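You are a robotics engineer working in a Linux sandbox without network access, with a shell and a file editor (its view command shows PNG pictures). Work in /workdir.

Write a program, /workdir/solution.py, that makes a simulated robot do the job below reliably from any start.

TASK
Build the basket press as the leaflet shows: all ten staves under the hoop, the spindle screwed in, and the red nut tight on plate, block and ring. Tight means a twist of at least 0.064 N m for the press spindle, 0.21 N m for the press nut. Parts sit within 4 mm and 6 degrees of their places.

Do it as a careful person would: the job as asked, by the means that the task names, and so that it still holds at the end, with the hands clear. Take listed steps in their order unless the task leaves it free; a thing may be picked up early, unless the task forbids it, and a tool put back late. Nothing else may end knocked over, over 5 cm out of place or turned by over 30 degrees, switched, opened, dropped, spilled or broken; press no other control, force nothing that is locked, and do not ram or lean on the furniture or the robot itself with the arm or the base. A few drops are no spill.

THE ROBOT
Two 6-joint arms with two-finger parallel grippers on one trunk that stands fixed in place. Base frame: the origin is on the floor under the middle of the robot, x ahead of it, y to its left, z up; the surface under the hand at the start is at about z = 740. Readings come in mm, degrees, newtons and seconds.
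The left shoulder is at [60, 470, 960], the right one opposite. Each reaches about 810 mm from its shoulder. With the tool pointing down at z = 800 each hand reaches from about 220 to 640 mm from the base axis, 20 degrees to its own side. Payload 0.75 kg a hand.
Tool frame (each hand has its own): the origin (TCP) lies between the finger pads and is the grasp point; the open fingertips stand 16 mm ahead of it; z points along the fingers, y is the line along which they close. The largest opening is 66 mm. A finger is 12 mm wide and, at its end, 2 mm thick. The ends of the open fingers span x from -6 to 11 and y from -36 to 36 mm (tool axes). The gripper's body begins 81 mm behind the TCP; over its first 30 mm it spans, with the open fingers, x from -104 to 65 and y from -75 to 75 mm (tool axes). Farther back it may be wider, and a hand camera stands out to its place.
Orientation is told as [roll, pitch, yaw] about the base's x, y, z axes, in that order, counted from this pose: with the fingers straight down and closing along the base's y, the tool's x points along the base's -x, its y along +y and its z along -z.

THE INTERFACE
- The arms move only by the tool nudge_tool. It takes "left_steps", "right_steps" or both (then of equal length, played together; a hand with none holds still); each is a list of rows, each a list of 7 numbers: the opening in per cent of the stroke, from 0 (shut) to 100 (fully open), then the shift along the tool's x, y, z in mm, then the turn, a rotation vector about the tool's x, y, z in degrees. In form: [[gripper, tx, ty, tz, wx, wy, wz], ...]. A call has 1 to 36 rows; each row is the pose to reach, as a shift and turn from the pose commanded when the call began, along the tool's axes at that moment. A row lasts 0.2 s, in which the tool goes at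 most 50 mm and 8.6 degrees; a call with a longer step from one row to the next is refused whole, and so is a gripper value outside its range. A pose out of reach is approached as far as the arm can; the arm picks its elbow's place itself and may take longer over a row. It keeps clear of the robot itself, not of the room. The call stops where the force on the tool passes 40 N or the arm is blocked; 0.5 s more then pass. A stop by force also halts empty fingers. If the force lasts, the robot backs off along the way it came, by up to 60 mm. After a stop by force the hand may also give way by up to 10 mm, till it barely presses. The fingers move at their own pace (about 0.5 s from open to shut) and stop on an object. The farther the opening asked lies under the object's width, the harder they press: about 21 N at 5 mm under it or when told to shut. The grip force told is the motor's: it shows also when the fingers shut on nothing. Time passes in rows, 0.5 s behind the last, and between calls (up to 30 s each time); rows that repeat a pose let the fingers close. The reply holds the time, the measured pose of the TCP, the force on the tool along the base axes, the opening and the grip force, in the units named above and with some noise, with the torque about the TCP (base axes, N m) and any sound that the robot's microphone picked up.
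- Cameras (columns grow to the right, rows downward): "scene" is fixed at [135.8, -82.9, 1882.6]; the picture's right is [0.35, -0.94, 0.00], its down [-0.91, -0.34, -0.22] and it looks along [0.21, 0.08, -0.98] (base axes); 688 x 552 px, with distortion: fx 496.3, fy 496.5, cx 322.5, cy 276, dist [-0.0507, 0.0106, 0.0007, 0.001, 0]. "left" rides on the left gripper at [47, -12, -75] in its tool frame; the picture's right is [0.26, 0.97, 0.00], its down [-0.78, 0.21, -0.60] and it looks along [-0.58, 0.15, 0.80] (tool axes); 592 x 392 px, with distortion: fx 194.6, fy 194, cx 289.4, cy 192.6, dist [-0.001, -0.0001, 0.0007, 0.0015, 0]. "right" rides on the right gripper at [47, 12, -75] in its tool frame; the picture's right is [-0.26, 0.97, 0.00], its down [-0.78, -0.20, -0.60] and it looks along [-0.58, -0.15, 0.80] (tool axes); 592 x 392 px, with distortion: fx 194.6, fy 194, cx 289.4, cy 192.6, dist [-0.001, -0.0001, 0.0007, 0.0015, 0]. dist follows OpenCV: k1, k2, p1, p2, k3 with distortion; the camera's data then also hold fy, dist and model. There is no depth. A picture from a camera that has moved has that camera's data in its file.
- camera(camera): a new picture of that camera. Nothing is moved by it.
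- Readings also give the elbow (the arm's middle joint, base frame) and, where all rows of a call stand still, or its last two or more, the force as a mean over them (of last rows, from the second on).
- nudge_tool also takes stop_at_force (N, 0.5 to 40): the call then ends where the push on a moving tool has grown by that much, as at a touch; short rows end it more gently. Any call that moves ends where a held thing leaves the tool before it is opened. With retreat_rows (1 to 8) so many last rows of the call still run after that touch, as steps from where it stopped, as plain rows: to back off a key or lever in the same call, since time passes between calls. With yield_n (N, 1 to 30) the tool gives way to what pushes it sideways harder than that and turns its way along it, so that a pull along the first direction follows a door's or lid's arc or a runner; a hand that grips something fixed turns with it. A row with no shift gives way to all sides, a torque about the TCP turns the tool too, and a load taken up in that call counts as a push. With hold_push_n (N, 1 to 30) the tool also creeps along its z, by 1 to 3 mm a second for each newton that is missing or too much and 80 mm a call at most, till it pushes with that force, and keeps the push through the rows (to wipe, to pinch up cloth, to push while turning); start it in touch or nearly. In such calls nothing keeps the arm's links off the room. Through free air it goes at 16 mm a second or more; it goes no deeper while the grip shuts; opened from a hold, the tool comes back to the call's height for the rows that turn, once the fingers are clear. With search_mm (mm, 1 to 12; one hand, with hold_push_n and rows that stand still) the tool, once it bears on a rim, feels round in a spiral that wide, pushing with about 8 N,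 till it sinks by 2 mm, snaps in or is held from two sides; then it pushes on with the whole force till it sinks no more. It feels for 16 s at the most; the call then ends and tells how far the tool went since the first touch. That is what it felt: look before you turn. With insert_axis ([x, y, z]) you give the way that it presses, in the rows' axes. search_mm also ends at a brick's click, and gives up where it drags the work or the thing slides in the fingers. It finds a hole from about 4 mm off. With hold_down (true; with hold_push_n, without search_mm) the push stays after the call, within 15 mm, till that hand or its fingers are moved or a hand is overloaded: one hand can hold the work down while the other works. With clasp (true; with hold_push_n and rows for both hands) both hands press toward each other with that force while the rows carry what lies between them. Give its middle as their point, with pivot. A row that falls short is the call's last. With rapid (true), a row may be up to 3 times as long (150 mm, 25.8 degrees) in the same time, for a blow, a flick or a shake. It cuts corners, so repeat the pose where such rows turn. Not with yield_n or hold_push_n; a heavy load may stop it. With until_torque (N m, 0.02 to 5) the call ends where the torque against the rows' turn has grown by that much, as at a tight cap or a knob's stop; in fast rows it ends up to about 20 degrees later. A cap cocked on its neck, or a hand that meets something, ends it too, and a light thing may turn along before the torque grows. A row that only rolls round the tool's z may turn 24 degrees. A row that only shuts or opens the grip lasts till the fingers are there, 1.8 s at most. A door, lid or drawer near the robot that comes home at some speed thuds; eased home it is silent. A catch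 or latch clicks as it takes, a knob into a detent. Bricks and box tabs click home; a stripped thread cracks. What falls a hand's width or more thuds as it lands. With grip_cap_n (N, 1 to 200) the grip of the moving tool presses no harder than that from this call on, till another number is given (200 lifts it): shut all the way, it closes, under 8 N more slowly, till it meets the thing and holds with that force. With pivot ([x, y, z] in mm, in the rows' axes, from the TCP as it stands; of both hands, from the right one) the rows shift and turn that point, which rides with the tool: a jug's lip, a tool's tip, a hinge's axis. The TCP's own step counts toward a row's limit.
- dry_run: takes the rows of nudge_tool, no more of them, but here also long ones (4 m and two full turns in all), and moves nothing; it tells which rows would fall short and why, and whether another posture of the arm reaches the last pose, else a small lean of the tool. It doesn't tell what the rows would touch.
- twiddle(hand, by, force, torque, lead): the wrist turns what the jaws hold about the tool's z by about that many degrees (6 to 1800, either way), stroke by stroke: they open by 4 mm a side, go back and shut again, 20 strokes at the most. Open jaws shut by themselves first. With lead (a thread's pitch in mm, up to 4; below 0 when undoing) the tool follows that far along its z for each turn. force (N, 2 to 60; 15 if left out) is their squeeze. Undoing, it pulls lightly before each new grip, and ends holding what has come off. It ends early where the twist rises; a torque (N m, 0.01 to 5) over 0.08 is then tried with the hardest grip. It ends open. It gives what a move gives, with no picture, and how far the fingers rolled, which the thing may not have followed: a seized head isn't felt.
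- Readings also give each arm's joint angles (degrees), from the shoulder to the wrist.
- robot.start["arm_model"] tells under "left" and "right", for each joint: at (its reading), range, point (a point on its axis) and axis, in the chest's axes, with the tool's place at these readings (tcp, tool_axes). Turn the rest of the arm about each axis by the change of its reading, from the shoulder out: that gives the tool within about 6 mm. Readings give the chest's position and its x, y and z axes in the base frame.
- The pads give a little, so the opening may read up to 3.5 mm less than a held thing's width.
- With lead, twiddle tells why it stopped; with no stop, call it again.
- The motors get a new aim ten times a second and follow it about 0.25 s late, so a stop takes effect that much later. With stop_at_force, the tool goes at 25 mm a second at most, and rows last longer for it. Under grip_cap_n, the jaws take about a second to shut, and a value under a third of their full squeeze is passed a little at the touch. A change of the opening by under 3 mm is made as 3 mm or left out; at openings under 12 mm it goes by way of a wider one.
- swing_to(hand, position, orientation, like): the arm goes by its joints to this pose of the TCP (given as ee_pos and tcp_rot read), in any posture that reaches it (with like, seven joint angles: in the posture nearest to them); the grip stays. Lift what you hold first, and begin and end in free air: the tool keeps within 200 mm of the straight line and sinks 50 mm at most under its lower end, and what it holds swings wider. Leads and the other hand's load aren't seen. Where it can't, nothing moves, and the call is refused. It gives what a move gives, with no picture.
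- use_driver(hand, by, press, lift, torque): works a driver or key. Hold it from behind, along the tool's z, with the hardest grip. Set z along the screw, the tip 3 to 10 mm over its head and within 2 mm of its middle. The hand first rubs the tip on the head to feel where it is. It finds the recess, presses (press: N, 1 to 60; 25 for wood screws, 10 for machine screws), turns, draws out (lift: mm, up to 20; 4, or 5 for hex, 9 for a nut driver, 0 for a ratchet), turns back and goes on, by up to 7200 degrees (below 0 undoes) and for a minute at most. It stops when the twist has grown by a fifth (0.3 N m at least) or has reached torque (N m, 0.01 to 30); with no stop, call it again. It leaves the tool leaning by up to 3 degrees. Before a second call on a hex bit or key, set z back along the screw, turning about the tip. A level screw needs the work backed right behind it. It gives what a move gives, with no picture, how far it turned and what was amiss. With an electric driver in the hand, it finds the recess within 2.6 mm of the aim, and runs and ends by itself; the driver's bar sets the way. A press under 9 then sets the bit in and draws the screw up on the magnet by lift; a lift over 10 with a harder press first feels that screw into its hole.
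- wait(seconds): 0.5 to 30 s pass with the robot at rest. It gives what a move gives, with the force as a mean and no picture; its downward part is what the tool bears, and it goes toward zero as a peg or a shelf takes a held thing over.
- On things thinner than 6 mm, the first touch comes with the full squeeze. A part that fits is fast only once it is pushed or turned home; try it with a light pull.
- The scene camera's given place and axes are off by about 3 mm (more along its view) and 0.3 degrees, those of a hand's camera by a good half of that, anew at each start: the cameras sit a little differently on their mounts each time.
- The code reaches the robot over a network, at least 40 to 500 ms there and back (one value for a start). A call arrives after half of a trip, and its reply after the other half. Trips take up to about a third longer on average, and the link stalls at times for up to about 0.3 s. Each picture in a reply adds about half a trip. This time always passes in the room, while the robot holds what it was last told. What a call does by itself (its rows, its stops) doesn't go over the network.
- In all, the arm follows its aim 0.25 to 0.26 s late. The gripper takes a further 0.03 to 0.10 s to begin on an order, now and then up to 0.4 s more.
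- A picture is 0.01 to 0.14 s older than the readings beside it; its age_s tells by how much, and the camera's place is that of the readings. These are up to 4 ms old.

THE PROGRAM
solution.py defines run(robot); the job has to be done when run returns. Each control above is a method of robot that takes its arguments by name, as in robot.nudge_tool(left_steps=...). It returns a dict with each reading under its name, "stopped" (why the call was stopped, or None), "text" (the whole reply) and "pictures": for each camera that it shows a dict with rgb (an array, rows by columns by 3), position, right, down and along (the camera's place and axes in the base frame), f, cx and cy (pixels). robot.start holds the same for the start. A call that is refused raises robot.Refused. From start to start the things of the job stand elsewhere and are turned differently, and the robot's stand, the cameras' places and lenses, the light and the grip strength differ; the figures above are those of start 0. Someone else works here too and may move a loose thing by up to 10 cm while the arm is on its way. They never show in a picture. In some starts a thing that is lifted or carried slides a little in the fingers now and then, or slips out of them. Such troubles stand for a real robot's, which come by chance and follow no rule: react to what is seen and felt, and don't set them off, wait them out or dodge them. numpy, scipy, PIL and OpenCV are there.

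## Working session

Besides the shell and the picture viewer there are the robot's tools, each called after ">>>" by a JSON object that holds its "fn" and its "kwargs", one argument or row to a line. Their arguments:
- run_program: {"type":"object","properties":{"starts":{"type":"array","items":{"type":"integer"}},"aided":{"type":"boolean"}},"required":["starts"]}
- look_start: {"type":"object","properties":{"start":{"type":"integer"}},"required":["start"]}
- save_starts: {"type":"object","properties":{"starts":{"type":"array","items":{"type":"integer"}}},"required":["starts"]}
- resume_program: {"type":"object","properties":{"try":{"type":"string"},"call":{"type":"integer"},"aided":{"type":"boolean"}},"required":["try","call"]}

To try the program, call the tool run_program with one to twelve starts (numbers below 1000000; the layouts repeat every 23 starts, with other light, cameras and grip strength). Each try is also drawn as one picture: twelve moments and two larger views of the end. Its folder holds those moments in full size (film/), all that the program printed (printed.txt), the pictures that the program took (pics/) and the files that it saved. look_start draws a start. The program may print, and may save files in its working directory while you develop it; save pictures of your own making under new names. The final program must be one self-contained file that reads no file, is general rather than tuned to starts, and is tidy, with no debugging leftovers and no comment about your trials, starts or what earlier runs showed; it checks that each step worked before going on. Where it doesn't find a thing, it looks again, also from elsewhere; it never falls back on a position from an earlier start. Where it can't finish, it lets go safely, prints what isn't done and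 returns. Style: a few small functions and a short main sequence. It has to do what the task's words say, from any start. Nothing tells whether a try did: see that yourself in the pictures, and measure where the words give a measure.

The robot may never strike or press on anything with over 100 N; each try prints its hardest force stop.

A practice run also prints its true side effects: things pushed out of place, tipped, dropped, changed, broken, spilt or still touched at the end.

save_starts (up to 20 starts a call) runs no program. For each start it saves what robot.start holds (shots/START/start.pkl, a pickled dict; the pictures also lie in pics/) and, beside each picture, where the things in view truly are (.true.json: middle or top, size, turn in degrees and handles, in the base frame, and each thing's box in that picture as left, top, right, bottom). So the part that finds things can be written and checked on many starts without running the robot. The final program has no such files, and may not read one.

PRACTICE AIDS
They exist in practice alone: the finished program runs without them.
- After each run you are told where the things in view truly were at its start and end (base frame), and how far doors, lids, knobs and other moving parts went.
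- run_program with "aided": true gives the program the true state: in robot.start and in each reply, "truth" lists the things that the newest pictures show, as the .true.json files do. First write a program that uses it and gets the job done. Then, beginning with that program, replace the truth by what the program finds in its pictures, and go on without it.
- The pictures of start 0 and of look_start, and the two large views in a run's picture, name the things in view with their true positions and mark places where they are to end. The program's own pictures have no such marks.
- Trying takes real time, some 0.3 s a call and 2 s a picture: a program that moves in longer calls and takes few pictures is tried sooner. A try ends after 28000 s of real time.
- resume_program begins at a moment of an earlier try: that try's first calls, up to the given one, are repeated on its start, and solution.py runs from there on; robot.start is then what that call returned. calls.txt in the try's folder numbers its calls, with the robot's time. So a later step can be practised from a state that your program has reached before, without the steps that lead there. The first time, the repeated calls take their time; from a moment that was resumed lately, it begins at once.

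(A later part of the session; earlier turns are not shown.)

>>> {"fn": "run_program", "kwargs": {
  "starts": [110,111,112,113,114,115,116,117,118,119,120,121]
}}

```text
start 110: the program ran to its end; ended at 2066 s after 1092 calls; force stops 0; side effects: none; picture: runs/057_start110/film.png
truly, at the start (base frame, mm): oak stave middle [521.0, 377.0, 800.0], turned -109.0 degrees; oak stave middle [508.0, 338.0, 800.0], turned -109.0 degrees; oak stave middle [494.0, 298.0, 800.0], turned -109.0 degrees; oak stave middle [480.0, 258.0, 800.0], turned -109.0 degrees; oak stave middle [467.0, 219.0, 800.0], turned -109.0 degrees; oak stave middle [597.0, 351.0, 800.0], turned -109.0 degrees; oak stave middle [583.0, 312.0, 800.0], turned -109.0 degrees; oak stave middle [570.0, 272.0, 800.0], turned -109.0 degrees; oak stave middle [556.0, 232.0, 800.0], turned -109.0 degrees; oak stave middle [542.0, 193.0, 800.0], turned -109.0 degrees; basket hoop middle [471.0, -174.0, 749.0], turned -102.0 degrees; press plate middle [628.0, -88.0, 784.0], turned -112.0 degrees; pressure block middle [651.0, -329.0, 751.0], turned -165.0 degrees; thrust ring middle [386.0, -343.0, 745.0], turned -66.0 degrees; press spindle middle [549.0, -338.0, 819.0], turned -104.0 degrees; press nut middle [369.0, 7.0, 753.0], turned 180.0 degrees
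truly, at the end (base frame, mm): oak stave middle [498.0, 69.0, 832.0], turned -125.0 degrees; oak stave middle [527.0, -20.0, 832.0], turned 162.0 degrees; oak stave middle [592.0, 69.0, 832.0], turned 126.0 degrees; oak stave middle [528.0, 87.0, 832.0], turned -162.0 degrees; oak stave middle [601.0, 35.0, 832.0], turned -90.0 degrees; oak stave middle [562.0, -19.0, 832.0], turned -162.0 degrees; oak stave middle [499.0, 2.0, 832.0], turned -54.0 degrees; oak stave middle [563.0, 90.0, 832.0], turned 163.0 degrees; oak stave middle [487.0, 36.0, 832.0], turned -90.0 degrees; oak stave middle [591.0, 1.0, 832.0], turned -126.0 degrees; basket hoop middle [545.0, 34.0, 876.0], turned -176.0 degrees; press plate middle [545.0, 35.0, 826.0], turned -107.0 degrees; pressure block middle [545.0, 36.0, 881.0], turned -90.0 degrees; thrust ring middle [545.0, 35.0, 897.0], turned -143.0 degrees; press nut middle [545.0, 35.0, 915.0], turned -159.0 degrees; pressure gauge middle [468.0, 520.0, 790.0], turned -90.0 degrees
The press is built.

start 111: the program ran to its end; ended at 2415 s after 1136 calls; force stops 0; side effects: none; picture: runs/057_start111/film.png
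truly, at the start (base frame, mm): oak stave middle [469.0, 409.0, 800.0], turned -96.0 degrees; oak stave middle [464.0, 367.0, 800.0], turned -96.0 degrees; oak stave middle [460.0, 325.0, 800.0], turned -96.0 degrees; oak stave middle [456.0, 284.0, 800.0], turned -96.0 degrees; oak stave middle [452.0, 242.0, 800.0], turned -96.0 degrees; oak stave middle [548.0, 401.0, 800.0], turned -96.0 degrees; oak stave middle [544.0, 359.0, 800.0], turned -96.0 degrees; oak stave middle [540.0, 317.0, 800.0], turned -96.0 degrees; oak stave middle [536.0, 276.0, 800.0], turned -96.0 degrees; oak stave middle [531.0, 234.0, 800.0], turned -96.0 degrees; basket hoop middle [369.0, -122.0, 749.0], turned -144.0 degrees; press plate middle [617.0, -148.0, 784.0], turned -70.0 degrees; pressure block middle [583.0, -320.0, 751.0], turned 83.0 degrees; thrust ring middle [302.0, -289.0, 745.0], turned 79.0 degrees; press spindle middle [449.0, -339.0, 819.0], turned -103.0 degrees; press nut middle [377.0, 52.0, 753.0], turned 19.0 degrees
truly, at the end (base frame, mm): oak stave middle [487.0, 35.0, 832.0], turned 90.0 degrees; oak stave middle [498.0, 68.0, 832.0], turned -125.0 degrees; oak stave middle [592.0, 1.0, 832.0], turned 54.0 degrees; oak stave middle [592.0, 69.0, 832.0], turned 126.0 degrees; oak stave middle [603.0, 35.0, 832.0], turned -90.0 degrees; oak stave middle [499.0, 1.0, 832.0], turned 126.0 degrees; oak stave middle [527.0, -20.0, 832.0], turned 162.0 degrees; oak stave middle [563.0, 90.0, 832.0], turned 163.0 degrees; oak stave middle [527.0, 90.0, 832.0], turned -162.0 degrees; oak stave middle [563.0, -19.0, 832.0], turned 18.0 degrees; basket hoop middle [546.0, 35.0, 876.0], turned -88.0 degrees; press plate middle [545.0, 35.0, 826.0], turned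 -96.0 degrees; pressure block middle [545.0, 35.0, 881.0], turned 55.0 degrees; thrust ring middle [545.0, 35.0, 897.0], turned -12.0 degrees; press nut middle [545.0, 35.0, 915.0], turned 35.0 degrees; pressure gauge middle [468.0, 520.0, 790.0], turned -90.0 degrees
Trouble with starting the spindle: the spindle has turned in the fingers.
The press is built.

start 112: the program ran to its end; ended at 2009 s after 913 calls; force stops 0; side effects: none; picture: runs/057_start112/film.png
truly, at the start (base frame, mm): oak stave middle [539.0, 429.0, 800.0], turned -112.0 degrees; oak stave middle [523.0, 390.0, 800.0], turned -112.0 degrees; oak stave middle [507.0, 352.0, 800.0], turned -112.0 degrees; oak stave middle [491.0, 313.0, 800.0], turned -112.0 degrees; oak stave middle [475.0, 274.0, 800.0], turned -112.0 degrees; oak stave middle [613.0, 399.0, 800.0], turned -112.0 degrees; oak stave middle [597.0, 360.0, 800.0], turned -112.0 degrees; oak stave middle [581.0, 321.0, 800.0], turned -112.0 degrees; oak stave middle [565.0, 282.0, 800.0], turned -112.0 degrees; oak stave middle [549.0, 243.0, 800.0], turned -112.0 degrees; basket hoop middle [396.0, -4.0, 749.0], turned -178.0 degrees; press plate middle [536.0, -55.0, 784.0], turned -89.0 degrees; pressure block middle [474.0, -302.0, 751.0], turned -20.0 degrees; thrust ring middle [388.0, -274.0, 745.0], turned 173.0 degrees; press spindle middle [464.0, -188.0, 819.0], turned -85.0 degrees; press nut middle [362.0, 165.0, 753.0], turned -104.0 degrees
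truly, at the end (base frame, mm): oak stave middle [592.0, 119.0, 832.0], turned -54.0 degrees; oak stave middle [563.0, 139.0, 832.0], turned -18.0 degrees; oak stave middle [487.0, 85.0, 832.0], turned -90.0 degrees; oak stave middle [498.0, 51.0, 832.0], turned -54.0 degrees; oak stave middle [603.0, 85.0, 832.0], turned 90.0 degrees; oak stave middle [499.0, 118.0, 832.0], turned 54.0 degrees; oak stave middle [563.0, 31.0, 832.0], turned -162.0 degrees; oak stave middle [527.0, 138.0, 832.0], turned 17.0 degrees; oak stave middle [591.0, 51.0, 832.0], turned -126.0 degrees; oak stave middle [527.0, 30.0, 832.0], turned -18.0 degrees; basket hoop middle [545.0, 84.0, 876.0], turned -171.0 degrees; press plate middle [544.0, 85.0, 826.0], turned -29.0 degrees; pressure block middle [544.0, 85.0, 881.0], turned -80.0 degrees; thrust ring middle [545.0, 85.0, 897.0], turned -84.0 degrees; press spindle middle [545.0, 85.0, 845.0], turned 28.0 degrees; press nut middle [545.0, 85.0, 915.0], turned 18.0 degrees
The press is built.

start 113: the program ran to its end; ended at 1741 s after 918 calls; force stops 0; side effects: none; picture: runs/057_start113/film.png
truly, at the start (base frame, mm): oak stave middle [455.0, 145.0, 800.0], turned -124.0 degrees; oak stave middle [432.0, 110.0, 800.0], turned -124.0 degrees; oak stave middle [409.0, 75.0, 800.0], turned -124.0 degrees; oak stave middle [386.0, 40.0, 800.0], turned -124.0 degrees; oak stave middle [362.0, 5.0, 800.0], turned -124.0 degrees; oak stave middle [522.0, 101.0, 800.0], turned -124.0 degrees; oak stave middle [499.0, 66.0, 800.0], turned -124.0 degrees; oak stave middle [475.0, 31.0, 800.0], turned -124.0 degrees; oak stave middle [452.0, -4.0, 800.0], turned -124.0 degrees; oak stave middle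 [429.0, -39.0, 800.0], turned -124.0 degrees; basket hoop middle [318.0, -372.0, 749.0], turned 113.0 degrees; press plate middle [555.0, -364.0, 784.0], turned 111.0 degrees; pressure block middle [764.0, -399.0, 751.0], turned -126.0 degrees; thrust ring middle [467.0, -471.0, 745.0], turned 43.0 degrees; press spindle middle [592.0, -533.0, 819.0], turned -92.0 degrees; press nut middle [329.0, -166.0, 753.0], turned -36.0 degrees
truly, at the end (base frame, mm): oak stave middle [498.0, -199.0, 832.0], turned 127.0 degrees; oak stave middle [563.0, -220.0, 832.0], turned -162.0 degrees; oak stave middle [602.0, -165.0, 832.0], turned -90.0 degrees; oak stave middle [527.0, -111.0, 832.0], turned -162.0 degrees; oak stave middle [592.0, -131.0, 832.0], turned 126.0 degrees; oak stave middle [488.0, -165.0, 832.0], turned -89.0 degrees; oak stave middle [528.0, -220.0, 832.0], turned 162.0 degrees; oak stave middle [591.0, -199.0, 832.0], turned -126.0 degrees; oak stave middle [563.0, -110.0, 832.0], turned 162.0 degrees; oak stave middle [498.0, -132.0, 832.0], turned -127.0 degrees; basket hoop middle [545.0, -165.0, 876.0], turned -83.0 degrees; press plate middle [545.0, -165.0, 826.0], turned 136.0 degrees; pressure block middle [545.0, -165.0, 881.0], turned -158.0 degrees; thrust ring middle [545.0, -166.0, 897.0], turned -123.0 degrees; press spindle middle [545.0, -165.0, 845.0], turned 30.0 degrees; press nut middle [545.0, -165.0, 915.0], turned -64.0 degrees
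The press is built.

start 114: the program ran to its end; ended at 2131 s after 1045 calls; force stops 0; side effects: none; picture: runs/057_start114/film.png
truly, at the start (base frame, mm): oak stave middle [519.0, 393.0, 800.0], turned -86.0 degrees; oak stave middle [521.0, 351.0, 800.0], turned -86.0 degrees; oak stave middle [524.0, 309.0, 800.0], turned -86.0 degrees; oak stave middle [527.0, 267.0, 800.0], turned -86.0 degrees; oak stave middle [530.0, 226.0, 800.0], turned -86.0 degrees; oak stave middle [598.0, 398.0, 800.0], turned -86.0 degrees; oak stave middle [601.0, 357.0, 800.0], turned -86.0 degrees; oak stave middle [604.0, 315.0, 800.0], turned -86.0 degrees; oak stave middle [607.0, 273.0, 800.0], turned -86.0 degrees; oak stave middle [609.0, 231.0, 800.0], turned -86.0 degrees; basket hoop middle [466.0, -164.0, 749.0], turned 14.0 degrees; press plate middle [645.0, -46.0, 784.0], turned -180.0 degrees; pressure block middle [320.0, -302.0, 751.0], turned -93.0 degrees; thrust ring middle [533.0, -416.0, 745.0], turned 49.0 degrees; press spindle middle [644.0, -189.0, 819.0], turned -114.0 degrees; press nut middle [401.0, 31.0, 753.0], turned -59.0 degrees
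truly, at the end (base frame, mm): oak stave middle [591.0, 2.0, 832.0], turned 54.0 degrees; oak stave middle [589.0, 67.0, 832.0], turned 126.0 degrees; oak stave middle [527.0, 89.0, 832.0], turned -162.0 degrees; oak stave middle [562.0, 87.0, 832.0], turned 162.0 degrees; oak stave middle [488.0, 35.0, 832.0], turned -90.0 degrees; oak stave middle [501.0, 67.0, 832.0], turned -126.0 degrees; oak stave middle [499.0, 1.0, 832.0], turned -53.0 degrees; oak stave middle [527.0, -20.0, 832.0], turned -18.0 degrees; oak stave middle [601.0, 35.0, 832.0], turned -90.0 degrees; basket hoop middle [543.0, 35.0, 876.0], turned 74.0 degrees; press plate middle [545.0, 35.0, 826.0], turned 150.0 degrees; pressure block middle [545.0, 36.0, 881.0], turned 9.0 degrees; thrust ring middle [545.0, 36.0, 897.0], turned 17.0 degrees; press nut middle [545.0, 35.0, 915.0], turned -153.0 degrees; pressure gauge middle [468.0, 520.0, 790.0], turned -90.0 degrees; sight glass middle [545.0, 520.0, 787.0], turned -90.0 degrees
Trouble with starting the nut: the nut is not where it was.
The press is built.

start 115: the program ran to its end; ended at 2809 s after 1130 calls; force stops 0; side effects: none; picture: runs/057_start115/film.png
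truly, at the start (base frame, mm): oak stave middle [404.0, 340.0, 800.0], turned -91.0 degrees; oak stave middle [404.0, 298.0, 800.0], turned -91.0 degrees; oak stave middle [403.0, 256.0, 800.0], turned -91.0 degrees; oak stave middle [403.0, 214.0, 800.0], turned -91.0 degrees; oak stave middle [402.0, 172.0, 800.0], turned -91.0 degrees; oak stave middle [484.0, 340.0, 800.0], turned -91.0 degrees; oak stave middle [484.0, 298.0, 800.0], turned -91.0 degrees; oak stave middle [483.0, 256.0, 800.0], turned -91.0 degrees; oak stave middle [483.0, 214.0, 800.0], turned -91.0 degrees; oak stave middle [482.0, 172.0, 800.0], turned -91.0 degrees; basket hoop middle [598.0, -126.0, 749.0], turned -75.0 degrees; press plate middle [739.0, -366.0, 784.0], turned -80.0 degrees; pressure block middle [306.0, -347.0, 751.0], turned -99.0 degrees; thrust ring middle [333.0, -151.0, 745.0], turned -152.0 degrees; press spindle middle [482.0, -315.0, 819.0], turned -93.0 degrees; press nut middle [407.0, 50.0, 753.0], turned 139.0 degrees
truly, at the end (base frame, mm): oak stave middle [527.0, -20.0, 832.0], turned 162.0 degrees; oak stave middle [563.0, -19.0, 832.0], turned 18.0 degrees; oak stave middle [499.0, 68.0, 832.0], turned 54.0 degrees; oak stave middle [563.0, 90.0, 832.0], turned 162.0 degrees; oak stave middle [590.0, 68.0, 832.0], turned 127.0 degrees; oak stave middle [488.0, 35.0, 832.0], turned 90.0 degrees; oak stave middle [499.0, 1.0, 832.0], turned 126.0 degrees; oak stave middle [591.0, 2.0, 832.0], turned 54.0 degrees; oak stave middle [528.0, 88.0, 832.0], turned -162.0 degrees; oak stave middle [599.0, 35.0, 832.0], turned -90.0 degrees; basket hoop middle [545.0, 36.0, 876.0], turned -80.0 degrees; press plate middle [545.0, 36.0, 826.0], turned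 -40.0 degrees; pressure block middle [545.0, 35.0, 881.0], turned -98.0 degrees; thrust ring middle [545.0, 36.0, 897.0], turned -50.0 degrees; press nut middle [545.0, 35.0, 915.0], turned 37.0 degrees; pressure gauge middle [468.0, 520.0, 790.0], turned -90.0 degrees
Trouble with starting the spindle: the spindle is not in its place.
Trouble with the plate: the place for the plate is not where it was.
Trouble with the block: the block is not where it was.
The press is built.

start 116: the program ran to its end; ended at 1859 s after 1007 calls; force stops 0; side effects: none; picture: runs/057_start116/film.png
truly, at the start (base frame, mm): oak stave middle [462.0, 387.0, 800.0], turned -60.0 degrees; oak stave middle [483.0, 350.0, 800.0], turned -60.0 degrees; oak stave middle [503.0, 314.0, 800.0], turned -60.0 degrees; oak stave middle [524.0, 277.0, 800.0], turned -60.0 degrees; oak stave middle [545.0, 241.0, 800.0], turned -60.0 degrees; oak stave middle [532.0, 426.0, 800.0], turned -60.0 degrees; oak stave middle [552.0, 390.0, 800.0], turned -60.0 degrees; oak stave middle [573.0, 353.0, 800.0], turned -60.0 degrees; oak stave middle [594.0, 316.0, 800.0], turned -60.0 degrees; oak stave middle [614.0, 280.0, 800.0], turned -60.0 degrees; basket hoop middle [346.0, 71.0, 749.0], turned 171.0 degrees; press plate middle [565.0, -136.0, 784.0], turned 108.0 degrees; pressure block middle [615.0, -381.0, 751.0], turned -93.0 degrees; thrust ring middle [394.0, -144.0, 745.0], turned -20.0 degrees; press spindle middle [474.0, -316.0, 819.0], turned -107.0 degrees; press nut middle [361.0, 287.0, 753.0], turned 163.0 degrees
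truly, at the end (base frame, mm): oak stave middle [592.0, 1.0, 832.0], turned 54.0 degrees; oak stave middle [498.0, 68.0, 832.0], turned 54.0 degrees; oak stave middle [488.0, 35.0, 832.0], turned -90.0 degrees; oak stave middle [498.0, 1.0, 832.0], turned -55.0 degrees; oak stave middle [589.0, 68.0, 832.0], turned -54.0 degrees; oak stave middle [527.0, 90.0, 832.0], turned -162.0 degrees; oak stave middle [563.0, 90.0, 832.0], turned 162.0 degrees; oak stave middle [527.0, -20.0, 832.0], turned -20.0 degrees; oak stave middle [563.0, -20.0, 832.0], turned -162.0 degrees; oak stave middle [603.0, 35.0, 832.0], turned -89.0 degrees; basket hoop middle [545.0, 35.0, 876.0], turned -57.0 degrees; press plate middle [545.0, 35.0, 826.0], turned -168.0 degrees; pressure block middle [545.0, 35.0, 881.0], turned 0.0 degrees; thrust ring middle [545.0, 35.0, 897.0], turned 68.0 degrees; press nut middle [545.0, 35.0, 915.0], turned 26.0 degrees; pressure gauge middle [468.0, 520.0, 790.0], turned -90.0 degrees
The press is built.

start 117: the program ran to its end; ended at 2484 s after 1084 calls; force stops 0; side effects: none; picture: runs/057_start117/film.png
truly, at the start (base frame, mm): oak stave middle [505.0, 367.0, 800.0], turned -89.0 degrees; oak stave middle [506.0, 325.0, 800.0], turned -89.0 degrees; oak stave middle [506.0, 283.0, 800.0], turned -89.0 degrees; oak stave middle [507.0, 241.0, 800.0], turned -89.0 degrees; oak stave middle [507.0, 199.0, 800.0], turned -89.0 degrees; oak stave middle [585.0, 368.0, 800.0], turned -89.0 degrees; oak stave middle [586.0, 326.0, 800.0], turned -89.0 degrees; oak stave middle [586.0, 284.0, 800.0], turned -89.0 degrees; oak stave middle [587.0, 242.0, 800.0], turned -89.0 degrees; oak stave middle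 [587.0, 200.0, 800.0], turned -89.0 degrees; basket hoop middle [454.0, -169.0, 749.0], turned 21.0 degrees; press plate middle [629.0, -130.0, 784.0], turned -97.0 degrees; pressure block middle [697.0, -254.0, 751.0], turned 116.0 degrees; thrust ring middle [368.0, -310.0, 745.0], turned -49.0 degrees; press nut middle [361.0, 90.0, 753.0], turned 173.0 degrees; stave holder middle [546.0, 283.0, 754.0], turned -89.0 degrees
truly, at the end (base frame, mm): oak stave middle [592.0, 2.0, 832.0], turned 54.0 degrees; oak stave middle [591.0, 68.0, 832.0], turned 127.0 degrees; oak stave middle [498.0, 68.0, 832.0], turned -126.0 degrees; oak stave middle [527.0, 90.0, 832.0], turned -162.0 degrees; oak stave middle [563.0, 89.0, 832.0], turned 162.0 degrees; oak stave middle [563.0, -19.0, 832.0], turned 18.0 degrees; oak stave middle [527.0, -20.0, 832.0], turned -18.0 degrees; oak stave middle [487.0, 35.0, 832.0], turned -89.0 degrees; oak stave middle [498.0, 1.0, 832.0], turned -54.0 degrees; oak stave middle [600.0, 35.0, 832.0], turned -90.0 degrees; basket hoop middle [544.0, 34.0, 876.0], turned 110.0 degrees; press plate middle [546.0, 36.0, 826.0], turned -102.0 degrees; pressure block middle [546.0, 36.0, 881.0], turned 116.0 degrees; thrust ring middle [545.0, 36.0, 897.0], turned -125.0 degrees; press nut middle [545.0, 35.0, 915.0], turned 35.0 degrees; stave holder middle [536.0, 285.0, 754.0], turned -88.0 degrees
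Trouble with starting the nut: the nut is not where it was.
The press is built.

start 118: the program ran to its end; ended at 1781 s after 945 calls; force stops 0; side effects: none; picture: runs/057_start118/film.png
truly, at the start (base frame, mm): oak stave middle [528.0, 350.0, 800.0], turned -98.0 degrees; oak stave middle [523.0, 308.0, 800.0], turned -98.0 degrees; oak stave middle [517.0, 267.0, 800.0], turned -98.0 degrees; oak stave middle [511.0, 225.0, 800.0], turned -98.0 degrees; oak stave middle [505.0, 183.0, 800.0], turned -98.0 degrees; oak stave middle [608.0, 339.0, 800.0], turned -98.0 degrees; oak stave middle [602.0, 297.0, 800.0], turned -98.0 degrees; oak stave middle [596.0, 256.0, 800.0], turned -98.0 degrees; oak stave middle [590.0, 214.0, 800.0], turned -98.0 degrees; oak stave middle [585.0, 173.0, 800.0], turned -98.0 degrees; basket hoop middle [366.0, -120.0, 749.0], turned 165.0 degrees; press plate middle [562.0, -127.0, 784.0], turned 68.0 degrees; pressure block middle [711.0, -264.0, 751.0], turned 131.0 degrees; thrust ring middle [491.0, -375.0, 745.0], turned -175.0 degrees; press spindle middle [558.0, -245.0, 819.0], turned -119.0 degrees; press nut middle [410.0, 58.0, 753.0], turned 139.0 degrees
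truly, at the end (base frame, mm): oak stave middle [488.0, 35.0, 832.0], turned 90.0 degrees; oak stave middle [563.0, 90.0, 832.0], turned 162.0 degrees; oak stave middle [591.0, 69.0, 832.0], turned 127.0 degrees; oak stave middle [527.0, 89.0, 832.0], turned -162.0 degrees; oak stave middle [500.0, 67.0, 832.0], turned -126.0 degrees; oak stave middle [527.0, -19.0, 832.0], turned -18.0 degrees; oak stave middle [498.0, 2.0, 832.0], turned -53.0 degrees; oak stave middle [591.0, 2.0, 832.0], turned -126.0 degrees; oak stave middle [600.0, 35.0, 832.0], turned -90.0 degrees; basket hoop middle [545.0, 35.0, 876.0], turned 161.0 degrees; press plate middle [545.0, 35.0, 826.0], turned 44.0 degrees; pressure block middle [546.0, 35.0, 881.0], turned 147.0 degrees; thrust ring middle [545.0, 36.0, 897.0], turned 109.0 degrees; press nut middle [545.0, 35.0, 915.0], turned 63.0 degrees; pressure gauge middle [468.0, 520.0, 790.0], turned -90.0 degrees; sight glass middle [545.0, 520.0, 787.0], turned -90.0 degrees
The press is built.

start 119: the program ran to its end; ended at 2100 s after 937 calls; force stops 0; side effects: none; picture: runs/057_start119/film.png
truly, at the start (base frame, mm): oak stave middle [410.0, 440.0, 800.0], turned -88.0 degrees; oak stave middle [411.0, 398.0, 800.0], turned -88.0 degrees; oak stave middle [413.0, 356.0, 800.0], turned -88.0 degrees; oak stave middle [414.0, 314.0, 800.0], turned -88.0 degrees; oak stave middle [415.0, 272.0, 800.0], turned -88.0 degrees; oak stave middle [490.0, 443.0, 800.0], turned -88.0 degrees; oak stave middle [491.0, 401.0, 800.0], turned -88.0 degrees; oak stave middle [493.0, 359.0, 800.0], turned -88.0 degrees; oak stave middle [494.0, 317.0, 800.0], turned -88.0 degrees; oak stave middle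 [495.0, 275.0, 800.0], turned -88.0 degrees; basket hoop middle [481.0, -135.0, 749.0], turned -89.0 degrees; press plate middle [627.0, -36.0, 784.0], turned -89.0 degrees; pressure block middle [459.0, -299.0, 751.0], turned -10.0 degrees; thrust ring middle [373.0, -147.0, 745.0], turned 3.0 degrees; press spindle middle [567.0, -308.0, 819.0], turned -81.0 degrees; press nut middle [347.0, 102.0, 753.0], turned -96.0 degrees
truly, at the end (base frame, mm): oak stave middle [488.0, 85.0, 832.0], turned 90.0 degrees; oak stave middle [527.0, 31.0, 832.0], turned 162.0 degrees; oak stave middle [563.0, 31.0, 832.0], turned -162.0 degrees; oak stave middle [563.0, 139.0, 832.0], turned 163.0 degrees; oak stave middle [603.0, 85.0, 832.0], turned -90.0 degrees; oak stave middle [499.0, 51.0, 832.0], turned 126.0 degrees; oak stave middle [591.0, 51.0, 832.0], turned -126.0 degrees; oak stave middle [527.0, 139.0, 832.0], turned -162.0 degrees; oak stave middle [499.0, 119.0, 832.0], turned 54.0 degrees; oak stave middle [592.0, 119.0, 832.0], turned 126.0 degrees; basket hoop middle [547.0, 85.0, 876.0], turned 73.0 degrees; press plate middle [545.0, 85.0, 826.0], turned -86.0 degrees; pressure block middle [545.0, 85.0, 881.0], turned 116.0 degrees; thrust ring middle [546.0, 85.0, 897.0], turned -91.0 degrees; press spindle middle [545.0, 85.0, 845.0], turned 54.0 degrees; press nut middle [545.0, 85.0, 915.0], turned 30.0 degrees
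The press is built.

start 120: the program ran to its end; ended at 2304 s after 1212 calls; force stops 0; side effects: none; picture: runs/057_start120/film.png
truly, at the start (base frame, mm): oak stave middle [502.0, 328.0, 800.0], turned -82.0 degrees; oak stave middle [508.0, 286.0, 800.0], turned -82.0 degrees; oak stave middle [514.0, 245.0, 800.0], turned -82.0 degrees; oak stave middle [520.0, 203.0, 800.0], turned -82.0 degrees; oak stave middle [525.0, 162.0, 800.0], turned -82.0 degrees; oak stave middle [581.0, 339.0, 800.0], turned -82.0 degrees; oak stave middle [587.0, 298.0, 800.0], turned -82.0 degrees; oak stave middle [593.0, 256.0, 800.0], turned -82.0 degrees; oak stave middle [599.0, 214.0, 800.0], turned -82.0 degrees; oak stave middle [605.0, 173.0, 800.0], turned -82.0 degrees; basket hoop middle [370.0, -87.0, 749.0], turned -19.0 degrees; press plate middle [667.0, -125.0, 784.0], turned -102.0 degrees; pressure block middle [433.0, -253.0, 751.0], turned 73.0 degrees; thrust ring middle [415.0, -359.0, 745.0], turned -57.0 degrees; press spindle middle [567.0, -266.0, 819.0], turned -99.0 degrees; press nut middle [714.0, 250.0, 753.0], turned -60.0 degrees
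truly, at the end (base frame, mm): oak stave middle [613.0, 39.0, 832.0], turned 162.0 degrees; oak stave middle [653.0, -15.0, 832.0], turned -89.0 degrees; oak stave middle [641.0, -49.0, 832.0], turned -126.0 degrees; oak stave middle [641.0, 19.0, 832.0], turned -53.0 degrees; oak stave middle [613.0, -69.0, 832.0], turned -162.0 degrees; oak stave middle [549.0, -49.0, 832.0], turned -54.0 degrees; oak stave middle [578.0, -70.0, 832.0], turned 162.0 degrees; oak stave middle [549.0, 18.0, 832.0], turned -126.0 degrees; oak stave middle [538.0, -15.0, 832.0], turned -91.0 degrees; oak stave middle [578.0, 40.0, 832.0], turned -162.0 degrees; basket hoop middle [597.0, -16.0, 876.0], turned -4.0 degrees; press plate middle [594.0, -16.0, 826.0], turned -115.0 degrees; pressure block middle [595.0, -15.0, 881.0], turned -18.0 degrees; thrust ring middle [595.0, -15.0, 897.0], turned -133.0 degrees; press nut middle [595.0, -15.0, 915.0], turned 90.0 degrees
Trouble with the hoop: the hoop is not where it was.
The press is built.

start 121: the program ran to its end; ended at 1222 s after 615 calls; force stops 0; side effects: none; picture: runs/057_start121/film.png
truly, at the start (base frame, mm): oak stave middle [577.0, 419.0, 800.0], turned -112.0 degrees; oak stave middle [562.0, 380.0, 800.0], turned -112.0 degrees; oak stave middle [546.0, 341.0, 800.0], turned -112.0 degrees; oak stave middle [531.0, 302.0, 800.0], turned -112.0 degrees; oak stave middle [515.0, 263.0, 800.0], turned -112.0 degrees; oak stave middle [652.0, 389.0, 800.0], turned -112.0 degrees; oak stave middle [636.0, 350.0, 800.0], turned -112.0 degrees; oak stave middle [620.0, 311.0, 800.0], turned -112.0 degrees; oak stave middle [605.0, 272.0, 800.0], turned -112.0 degrees; oak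 stave middle [589.0, 233.0, 800.0], turned -112.0 degrees; basket hoop middle [363.0, 8.0, 749.0], turned 80.0 degrees; press plate middle [583.0, -101.0, 784.0], turned -105.0 degrees; pressure block middle [434.0, -310.0, 751.0], turned -60.0 degrees; thrust ring middle [526.0, -233.0, 745.0], turned -64.0 degrees; press spindle middle [580.0, -318.0, 819.0], turned -121.0 degrees; press nut middle [412.0, 213.0, 753.0], turned -21.0 degrees
truly, at the end (base frame, mm): oak stave middle [527.0, 90.0, 832.0], turned 19.0 degrees; oak stave middle [590.0, 68.0, 832.0], turned -54.0 degrees; oak stave middle [563.0, 90.0, 832.0], turned -17.0 degrees; oak stave middle [599.0, 36.0, 832.0], turned 90.0 degrees; oak stave middle [499.0, 68.0, 832.0], turned -126.0 degrees; oak stave middle [528.0, -17.0, 832.0], turned 162.0 degrees; oak stave middle [488.0, 35.0, 832.0], turned 90.0 degrees; oak stave middle [589.0, 3.0, 832.0], turned 54.0 degrees; oak stave middle [500.0, 3.0, 832.0], turned -54.0 degrees; oak stave middle [562.0, -16.0, 832.0], turned -162.0 degrees; basket hoop middle [546.0, 37.0, 876.0], turned 140.0 degrees; press plate middle [583.0, -101.0, 784.0], turned -105.0 degrees; pressure block middle [434.0, -310.0, 751.0], turned -60.0 degrees; thrust ring middle [526.0, -233.0, 745.0], turned -64.0 degrees; press spindle middle [377.0, -5.0, 813.0], turned 12.0 degrees; press nut middle [412.0, 213.0, 753.0], turned -21.0 degrees
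Trouble with starting the spindle: stopped in row 1 (right hand): the held thing left the tool; the commanded pose is now the measured one.
Trouble with starting the spindle: neither hand can bring the spindle to its place.
Trouble with starting the spindle: neither hand can bring the spindle to its place.
Trouble with starting the spindle: neither hand can bring the spindle to its place.
Trouble with starting the spindle: neither hand can bring the spindle to its place.
Trouble with starting the spindle: neither hand can bring the spindle to its place.
Not done: starting the spindle, screwing the spindle in, the plate, the block, the ring, starting the nut, tightening the nut, the last look
```

```bash
cd /workdir && tail -60 runs/057_start121/o.txt | cut -c1-260
```

```text
 515     fit hoop 1 0.91* l515:0.95/102
 521   gripped 15.4 miss [-0.4  0.1  0.8] [-0.4  0.1 -0. ]
 523   leave left [-78.6   5.6  13.9]
 525     fit hoop 1 0.95* l525:1.00/94
 525   in hand [-1.9 -0.3  0.8 -0.3 -0.3  0.4] 
 525   approach left [ 0.  0. 12.]
 527     fit base 11 0.76* l527:0.77/287
 527     fit hoop 1 0.91* l527:0.96/94
 532     fit base 11 0.78* l531:0.76/280 r532:0.83/244
 532     fit hoop 1 0.94* l531:0.99/94
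 532     fit hoop 1 0.79* r532:0.85/73
 532   align [-2.1 -2.5 -5.6 -0.1  0.   0.3] 
 537     fit base 11 0.80* l536:0.76/290 r537:0.86/255
 537     fit hoop 1 0.81* l536:0.85/94
 537     fit hoop 1 0.85* r537:0.91/75
 537   align [-0.4  1.9  4.2  1.2 -0.6  0.5] 
 541   down [ 0.5  1.4 20.3] 1.3 [ 1.  -1.6 -4.2]
 542   down [ 0.1 -1.8 21.2] 3.2 [ 2.6 -1.8 -3.8]
 543   down [-0.2  0.1 21.2] 4.1 [ 5.8 -4.2 -3.9]
 544   down [ 2.5 -0.6 22. ] 9.9 [ 4.9 -3.6 -3.2]
 545   wiggled [-1.4 -1.6  4.2 -1.1  0.4  0.2] [ 8.4 -6.2 -3.7] 
 547     fit base 11 0.65* 0.63 l546:0.61/268 r547:0.66/235
 547     fit hoop 1 0.79* l546:0.83/95
 547     fit hoop 1 0.78* r547:0.84/74
 547   height 4.1 owed 0.0 
 551   leave left [ 0.  0. 36.]
 554     fit base 11 0.71* 0.70 l553:0.66/257 r554:0.76/210
 554     guess hoop 0.62* 0.80*
 554   placed [-1.8  1.1 -1.8 -0.1 -0.1 -0. ] 
 554 STEP ['centring the hoop'] t=1000 cpu=188
 554 STEP ['starting the spindle'] t=1000 cpu=188
 554 plan spindle R2/w13/t70/z73/d0 to [380.   0. 840.] t=1000 cpu=189
 558   approach right [-33.3  33.1  17.1]
 561     fit holder 2 0.80* r561:0.83/117
 563     fit holder 2 0.87* r563:0.91/138
 569   gripped 13.2 miss [ 0.3 -1.  -0.2] [ 0.1 -0.2 -0. ]
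 570   leave right [ 0.  0. 36.]
 572     fit spindle 1 0.77* r572:0.84/51
 572   in hand [-0.3  0.  -0.4 -0.  -0.7  0. ] 
 574 plan spindle L0/w13/t30/z137/d0 to seat t=1053 cpu=191
 575   REPLY nudge_tool stopped in row 1 (right hand): the held thing left the tool; the commanded pose is now the measured one ['heard: thud']
 575 TROUBLE stopped in row 1 (right hand): the held thing left the tool; the commanded pose is now the measured one t=1054 cpu=191
 582     fit base 19 0.59* 0.57 r582:0.58/296
 584     fit base 19 0.66* 0.67 r584:0.68/480
 586     fit base 19 0.68* 0.67 r586:0.68/429
 589     fit base 19 0.47* 0.48 0.48 l589:0.49/421
 592     fit base 19 0.57* 0.57 l592:0.59/211
 594     fit base 19 0.54* 0.55 0.53 l594:0.54/521
 595     guess spindle 0.76*
 595   searched 0.76 None [373.9   1.4 818.4] [-0.  0. -1.] 
 595 TROUBLE neither hand can bring the spindle to its place t=1128 cpu=216
 598     fit spindle 1 0.55* 0.61 l598:0.67/51
 598 TROUBLE neither hand can bring the spindle to its place t=1155 cpu=218
 603     fit spindle 1 0.57* 0.59 l603:0.64/53
 603 TROUBLE neither hand can bring the spindle to its place t=1174 cpu=220
 608     fit spindle 1 0.60* 0.59 l608:0.65/51
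 608 TROUBLE neither hand can bring the spindle to its place t=1193 cpu=222
 613     fit spindle 1 0.58* 0.64 l613:0.71/51
 613 TROUBLE neither hand can bring the spindle to its place t=1212 cpu=224
 615 END t=1222 cpu=224
```

View /workdir/runs/057_start121/film.png

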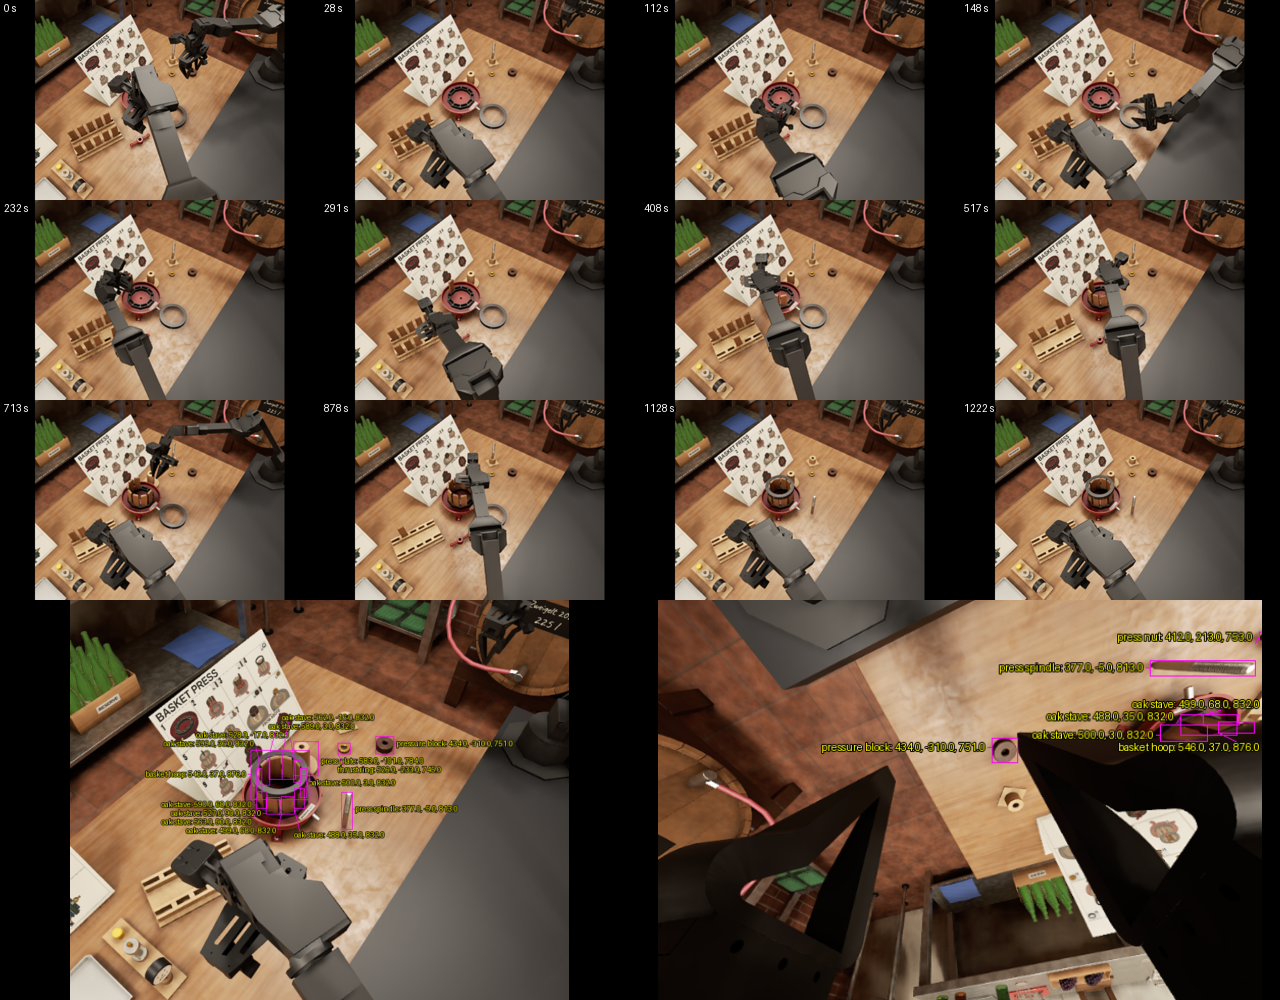

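```bash
cd /workdir && cat src/a_geometry.py src/b_models.py
```

```text
"""Builds the basket press: ten staves, hoop, spindle, plate, block, ring and nut.

Every part has a small solid model. A Kalman filter fits the models' edges to the
pictures and so learns both where things are and how each arm errs. A planner picks
hand, grip and path against the same models. Units: mm, radians, newtons.
"""
from collections import defaultdict, namedtuple
from contextlib import suppress
from copy import copy
from functools import lru_cache
from itertools import islice, pairwise, product

import cv2
import numpy as np
from numpy import cos, pi, radians, sin
from numpy.linalg import norm
from scipy.fft import fft2, ifft2
from scipy.ndimage import gaussian_filter
from scipy.optimize import least_squares
from scipy.spatial import ConvexHull
from scipy.spatial.transform import Rotation

# ---------------------------------------------------------------- poses and kinematics

UP = np.array([0, 0, 1.])
DOWNWARD = np.diag([-1., 1, -1])
SHOULDER = {'left': np.array([60., 470, 960]), 'right': np.array([60., -470, 960])}
JOINT_SIGN = {'left': np.array([-1., 1, 1, -1, 1, -1]), 'right': np.ones(6)}
JOINT_AXIS = [2, 1, 1, 2, 1, 2]
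JOINT_OFFSET = [(0, 0, 0), (0, 0, 0), (59.55, 0, 300), (0, 0, 200), (0, 0, 100), (0, 0, 105)]
JOINT_LOW, JOINT_HIGH = radians([-120, -80, 26, -150, 10, -162]), radians([120, 67, 160, 150, 120, 162])
HAND_LENGTH = 199.75


def rot(axis, angle):
    c, s = cos(angle), sin(angle)
    return np.array([[[1, 0, 0], [0, c, -s], [0, s, c]], [[c, 0, s], [0, 1, 0], [-s, 0, c]],
                     [[c, -s, 0], [s, c, 0], [0, 0, 1]]][axis], float)


def pose(R=None, p=(0, 0, 0)):
    T = np.eye(4)
    T[:3, 3] = p
    if R is not None:
        T[:3, :3] = R
    return T


def flat(x, y, z, yaw=0.):
    return pose(rot(2, yaw), (x, y, z))


def twist(x):
    return pose(cv2.Rodrigues(np.array(x[3:], float))[0], x[:3])


def inv(T):
    return pose(T[:3, :3].T, -T[:3, :3].T @ T[:3, 3])


def tf(T, points):
    return np.asarray(points) @ T[:3, :3].T + T[:3, 3]


def shifted(T, by):
    return pose(T[:3, :3], T[:3, 3] + by)


def rotvec(R):
    return Rotation.from_matrix(R).as_rotvec()


def unit(v):
    return v / norm(v)


def heading(v):
    return np.arctan2(v[1], v[0])


def blend(A, B, s):
    turn = twist(np.r_[0, 0, 0, s * rotvec(A[:3, :3].T @ B[:3, :3])])
    return shifted(A @ turn, s * (B[:3, 3] - A[:3, 3]))


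def leaning(azimuth, tilt, roll=0.):
    """Tool axes for fingers that lean by tilt from straight down toward azimuth."""
    return rot(2, azimuth) @ rot(1, -tilt) @ DOWNWARD @ rot(2, roll)


def frames(side, q):
    """The six joint frames and, last, the tool frame."""
    out = [pose(p=SHOULDER[side])]
    for axis, offset, angle in zip(JOINT_AXIS, JOINT_OFFSET, q):
        out.append(out[-1] @ pose(rot(axis, angle), offset))
    return out[1:] + [out[-1] @ pose(p=(0, 0, HAND_LENGTH - 105))]


def fk(side, q):
    return frames(side, q)[-1]


def jacobian(side, q, point=None):
    chain = frames(side, q)
    point = chain[-1][:3, 3] if point is None else point
    axes = np.array([f[:3, a] for f, a in zip(chain, JOINT_AXIS)])
    return np.c_[np.cross(axes, point - np.array([f[:3, 3] for f in chain[:6]])), axes].T


def ik(side, T):
    """Joint angles for a tool pose, with elbow up and wrist bent forward; None if out of reach."""
    wrist = T[:3, 3] - HAND_LENGTH * T[:3, 2] - SHOULDER[side]
    upper, kink = norm(JOINT_OFFSET[2]), np.arctan2(JOINT_OFFSET[2][0], 300)
    c = (wrist @ wrist - upper ** 2 - 300 ** 2) / (600 * upper)
    if abs(c) > 1:
        return None
    bend = np.arccos(c)
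    lift = np.arctan2(norm(wrist[:2]), wrist[2]) - np.arctan2(300 * sin(bend), upper + 300 * c) - kink
    M = (rot(2, heading(wrist)) @ rot(1, lift + bend + kink)).T @ T[:3, :3]
    return np.array([heading(wrist), lift, bend + kink, heading(M[:, 2]), np.arccos(np.clip(M[2, 2], -1, 1)),
                     np.arctan2(M[2, 1], -M[2, 0])])


def gravity_load(side, q):
    """The torque of the arm's weight on each joint, in units of hand weight times metres."""
    chain = frames(side, q)
    elbow, wrist, hand, load = chain[2][:3, 3], chain[4][:3, 3], tf(chain[5], (-21, 0, 0)), np.zeros(6)
    for joints, centre, mass in ((2, elbow, .87), (4, wrist, 1.73), (6, hand, 1)):
        for j in range(joints):
            lever, axis = centre - chain[j][:3, 3], chain[j][:3, JOINT_AXIS[j]]
            load[j] += mass * (lever[0] * axis[1] - lever[1] * axis[0]) / 1000
    return load


# ---------------------------------------------------------------- solids

def line_points(a, b, spacing):
    return np.linspace(a, b, int(norm(np.subtract(b, a)) / spacing) + 2)


def circle_points(radius, z, n):
    a = np.linspace(0, 2 * pi, n + 1)
    return np.c_[radius * cos(a), radius * sin(a), np.full(n + 1, z)]


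class Hull:
    """A convex solid. Its edges are polylines that may show in a picture."""

    def __init__(self, corners, edges=()):
        hull = ConvexHull(corners)
        self.planes, self.lines = np.unique(hull.equations.round(5), axis=0), list(edges)
        ends = [hull.points[np.intersect1d(hull.simplices[i], hull.simplices[j])]
                for i, around in enumerate(hull.neighbors) for j in around
                if i < j and hull.equations[i, :3] @ hull.equations[j, :3] < .9999]
        self.cloud = np.vstack([line_points(a, b, 5) for a, b in ends])

    def distance(self, points):
        return (points @ self.planes[:, :3].T + self.planes[:, 3]).max(1)

    def hides(self, eye, points, pad):
        rate = (points - eye) @ self.planes[:, :3].T + 1e-9
        t = (pad - self.planes[:, :3] @ eye - self.planes[:, 3]) / rate
        return np.where(rate < 0, t, 0).max(1).clip(0) < np.where(rate > 0, t, 1).min(1).clip(None, 1)

    def edges(self, eye):
        return self.lines


def box(xs, ys, zs, bevel=None, T=np.eye(4)):
    """A box; with a bevel given, its edges are looked for in pictures, that far inside."""
    edges = []
    if bevel is not None:
        inner = tf(T, list(product(*[(a + bevel, b - bevel) for a, b in (xs, ys, zs)])))
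        edges = [inner[[i, i + step]] for step in (1, 2, 4) for i in range(8) if not i & step]
    return Hull(tf(T, list(product(xs, ys, zs))), edges)


class Tube:
    """A cylinder along the z of T, with a bore. Rims are its circles (radius, z) that show."""

    def __init__(self, radius, bottom, top, bore=0., rims=None, sides=True, T=np.eye(4)):
        self.radius, self.bottom, self.top, self.bore, self.sides = radius, bottom, top, bore, sides
        self.T, self.back = T, inv(T)
        radii = [radius, bore] if bore else [radius]
        self.rims = list(product(radii, (bottom, top))) if rims is None else rims
        levels = np.linspace(bottom, top, int((top - bottom) / 12) + 2)
        self.cloud = tf(T, np.vstack([circle_points(r, z, int(r) + 6) for r in radii for z in levels]))

    def distance(self, points):
        x, y, z = tf(self.back, points).T
        r = np.hypot(x, y)
        return np.max([r - self.radius, (self.bore or -1e3) - r, z - self.top, self.bottom - z], axis=0)

    def hides(self, eye, points, pad):
        eye = tf(self.back, eye)
        d = tf(self.back, points) - eye + 1e-9
        a, b = (d[:, :2] ** 2).sum(1), d[:, :2] @ eye[:2]
        root = np.sqrt((b * b - a * (eye[:2] @ eye[:2] - (self.radius + pad) ** 2)).clip(0))
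        low, high = np.sort([(z - eye[2]) / d[:, 2] for z in (self.bottom - pad, self.top + pad)], axis=0)
        t0, t1 = np.maximum(low, (-b - root) / a).clip(0), np.minimum(high, (-b + root) / a).clip(None, 1)
        widest = np.maximum(*[norm(eye[:2] + t[:, None] * d[:, :2], axis=1) for t in (t0, t1)])
        return (t0 < t1) & (widest > self.bore - pad)

    def edges(self, eye):
        eye = tf(self.back, eye)
        lines = [circle_points(r, z, 72) for r, z in self.rims]
        if self.sides and norm(eye[:2]) > self.radius:
            spread = np.arccos(self.radius / norm(eye[:2]))
            for a in heading(eye) + np.array([spread, -spread]):
                lines.append([(self.radius * cos(a), self.radius * sin(a), z) for z in (self.bottom, self.top)])
        return [tf(self.T, line) for line in lines]


class Body:
    """Solids that move as one."""

    def __init__(self, *solids):
        self.solids = solids
        self.cloud = np.vstack([s.cloud for s in solids])
        self.low, self.high = self.cloud.min(0), self.cloud.max(0)
        self.middle, self.radius = (self.low + self.high) / 2, norm(self.high - self.low) / 2

    def distance(self, points, limit):
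        points = points[((points > self.low - limit) & (points < self.high + limit)).all(1)]
        return min(limit, *(s.distance(points).min() for s in self.solids)) if len(points) else limit
# ---------------------------------------------------------------- the parts (origin: middle of the foot)

TABLE = 740.
FLOOR, COLLAR = 42., 60.          # heights above the table of the base's floor and of its pocket mouths
POCKETS = [flat(0, 0, 0, radians(a)) @ flat(56.6, 0, FLOOR, pi / 2) for a in range(0, 360, 36)]
SLOTS = [flat(x, y, 10) for y in (-40, 40) for x in (-84, -42, 0, 42, 84)]


def outline(xs, ys, z, T=np.eye(4)):
    corners = tf(T, [(xs[0], ys[0], z), (xs[1], ys[0], z), (xs[1], ys[1], z), (xs[0], ys[1], z)])
    return [corners[[i - 1, i]] for i in range(4)]


def base_body():
    marks = outline((-85.5, -72.1), (-27.9, 27.9), FLOOR)
    for pocket in POCKETS:
        marks += outline((-15.07, 15.07), (-6.45, 6.45), COLLAR - FLOOR, pocket)
    return Body(Tube(92, 0, FLOOR, rims=[(5, FLOOR)], sides=False),
                Tube(100, 30, 58.5, 94.2, rims=[(100, 58.5), (94.2, 58.5)], sides=False),
                Tube(69, FLOOR, COLLAR, 47.5, rims=[], sides=False),
                Hull(list(product((-118, -90), (-5, 5), (33, 51))), marks),
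                *[box((85, 110), (-13, 13), (0, 10), T=flat(0, 0, 0, radians(a))) for a in (0, 120, 240)])


def rack_body():
    dividers = [[(x + d, y - 5.8, 28), (x + d, y + 5.8, 28)]
                for x, d, y in product((-63, -21, 21, 63), (-6, 6), (-40, 40))]
    return Body(Hull(list(product((-112, 112), (-65, 65), (0, 9))), dividers), box((-112, 112), (-65, 65), (0, 10), 0),
                *[box((-107.5, 107.5), (y - 4.1, y + 4.1), (10, 28), 0) for y in (-50, -30, 30, 50)])


def stave_body():
    loops = [outline((-14 + d, 14 - d), (-5 + d, 5 - d), z) for d, z in ((2.3, 0), (.15, 2.8), (.15, 97.2), (2.3, 100))]
    uprights = [np.array([low[0], high[0]]) for low, high in zip(loops[1], loops[2])]
    return Body(Hull(np.vstack(sum(loops, [])), sum(loops, uprights)))


def nut_body():
    across = pose(rot(1, pi / 2), (0, 0, 17.5))
    wings = [Tube(5, a, b, rims=[], T=across) for a, b in ((-40, -15), (15, 40))]
    balls = [Tube(7.3, a, b, rims=[], sides=False, T=across) for a, b in ((-53, -39), (39, 53))]
    return Body(Tube(15, 0, 26, 7, rims=[(14.7, .3), (15, 24.5), (13.6, 26), (7, 26)]), *wings, *balls)


def leaflet_body(left=208):
    face = np.array([(0, left, 0), (0, -208, 0), (145, -208, 265), (145, left, 265)])
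    return Body(Hull(np.r_[face, face * (0, 1, 0) + (200, 0, 0)], [face[[i - 1, i]] for i in range(4)]))


BODIES = {
    'base': base_body(),
    'leaflet': leaflet_body(),
    'rack': rack_body(),
    'stave': stave_body(),
    'hoop': Body(Tube(68.2, 0, 19, 64.5, rims=[(68.1, 1), (68.1, 19)]),
                 Tube(68.2, 15, 19, 52.4, rims=[(52.4, 19)], sides=False)),
    'holder': Body(box((-31.5, 31.5), (-31.5, 31.5), (0, 6), 0),
                   Tube(19.5, 6, 40, 8.5, rims=[(19.5, 6), (19.5, 40), (8.5, 40)])),
    'spindle': Body(Tube(4, 0, 9, rims=[(4, 0)]), Tube(6.85, 9, 72, rims=[(6.85, 9)]), Tube(6.6, 72, 142, rims=[]),
                    Tube(5, 142, 146, rims=[(4.5, 146)], sides=False)),
    'plate': Body(Tube(46, 0, 12, 7.5, rims=[(46, 0), (46, 12)]),
                  Tube(20.8, 12, 88, 7.5, rims=[(20.8, 12), (20.8, 86), (18.8, 88), (7.3, 88)])),
    'block': Body(Tube(26, 0, 22, 7.6, rims=[(25.6, .3), (25.4, 21.6), (8.3, 21.6)])),
    'ring': Body(Tube(18, 0, 10, 7.8, rims=[(17.8, .2), (17.6, 9.8), (9.8, 10), (7.8, 1)])),
    'nut': nut_body(),
}

# ---------------------------------------------------------------- the robot's shape

PAD, TIP = (-4, 10), 16           # the ends of the fingers along the tool's x and z
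PADS = pose(p=(3, 0, 8))          # the middle of the patch that holds a part
FINGER = np.array([*product(PAD, (0, 2.5), [TIP + .5]), (21, 2, -38), (21, 19, -38),
                   *product((-23, 24), (2, 26), [-57])])
PALM = Body(box((-28, 28), (-78, 78), (-102, -69)), box((-109, -25), (-27, 27), (-135, -77)),
            box((25, 69), (-34, 34), (-108, -68)), box((-32, 32), (-40, 40), (-225, -100)))
FOREARM = Body(box((-32, 32), (-36, 36), (-20, 300)))
UPPER_ARM = Body(box((-35, 75), (-45, 45), (0, 330)))
STAND = Body(box((0, 178), (-600, 600), (TABLE, 838))), np.eye(4)


@lru_cache(None)
def fingers(opening):
    knuckle = np.array(list(product((-25, 29), (2, 27), (-70, -48))))
    return Body(*[Hull((part + (0, opening / 2, 0)) * (1, s, 1)) for part in (FINGER, knuckle) for s in (1, -1)])


def arm_bodies(side, q, opening, tool=None):
    chain = frames(side, q)
    tool = chain[-1] if tool is None else tool
    return [(fingers(round(opening)), tool), (PALM, tool), (FOREARM, chain[2]), (UPPER_ARM, chain[1])]
```

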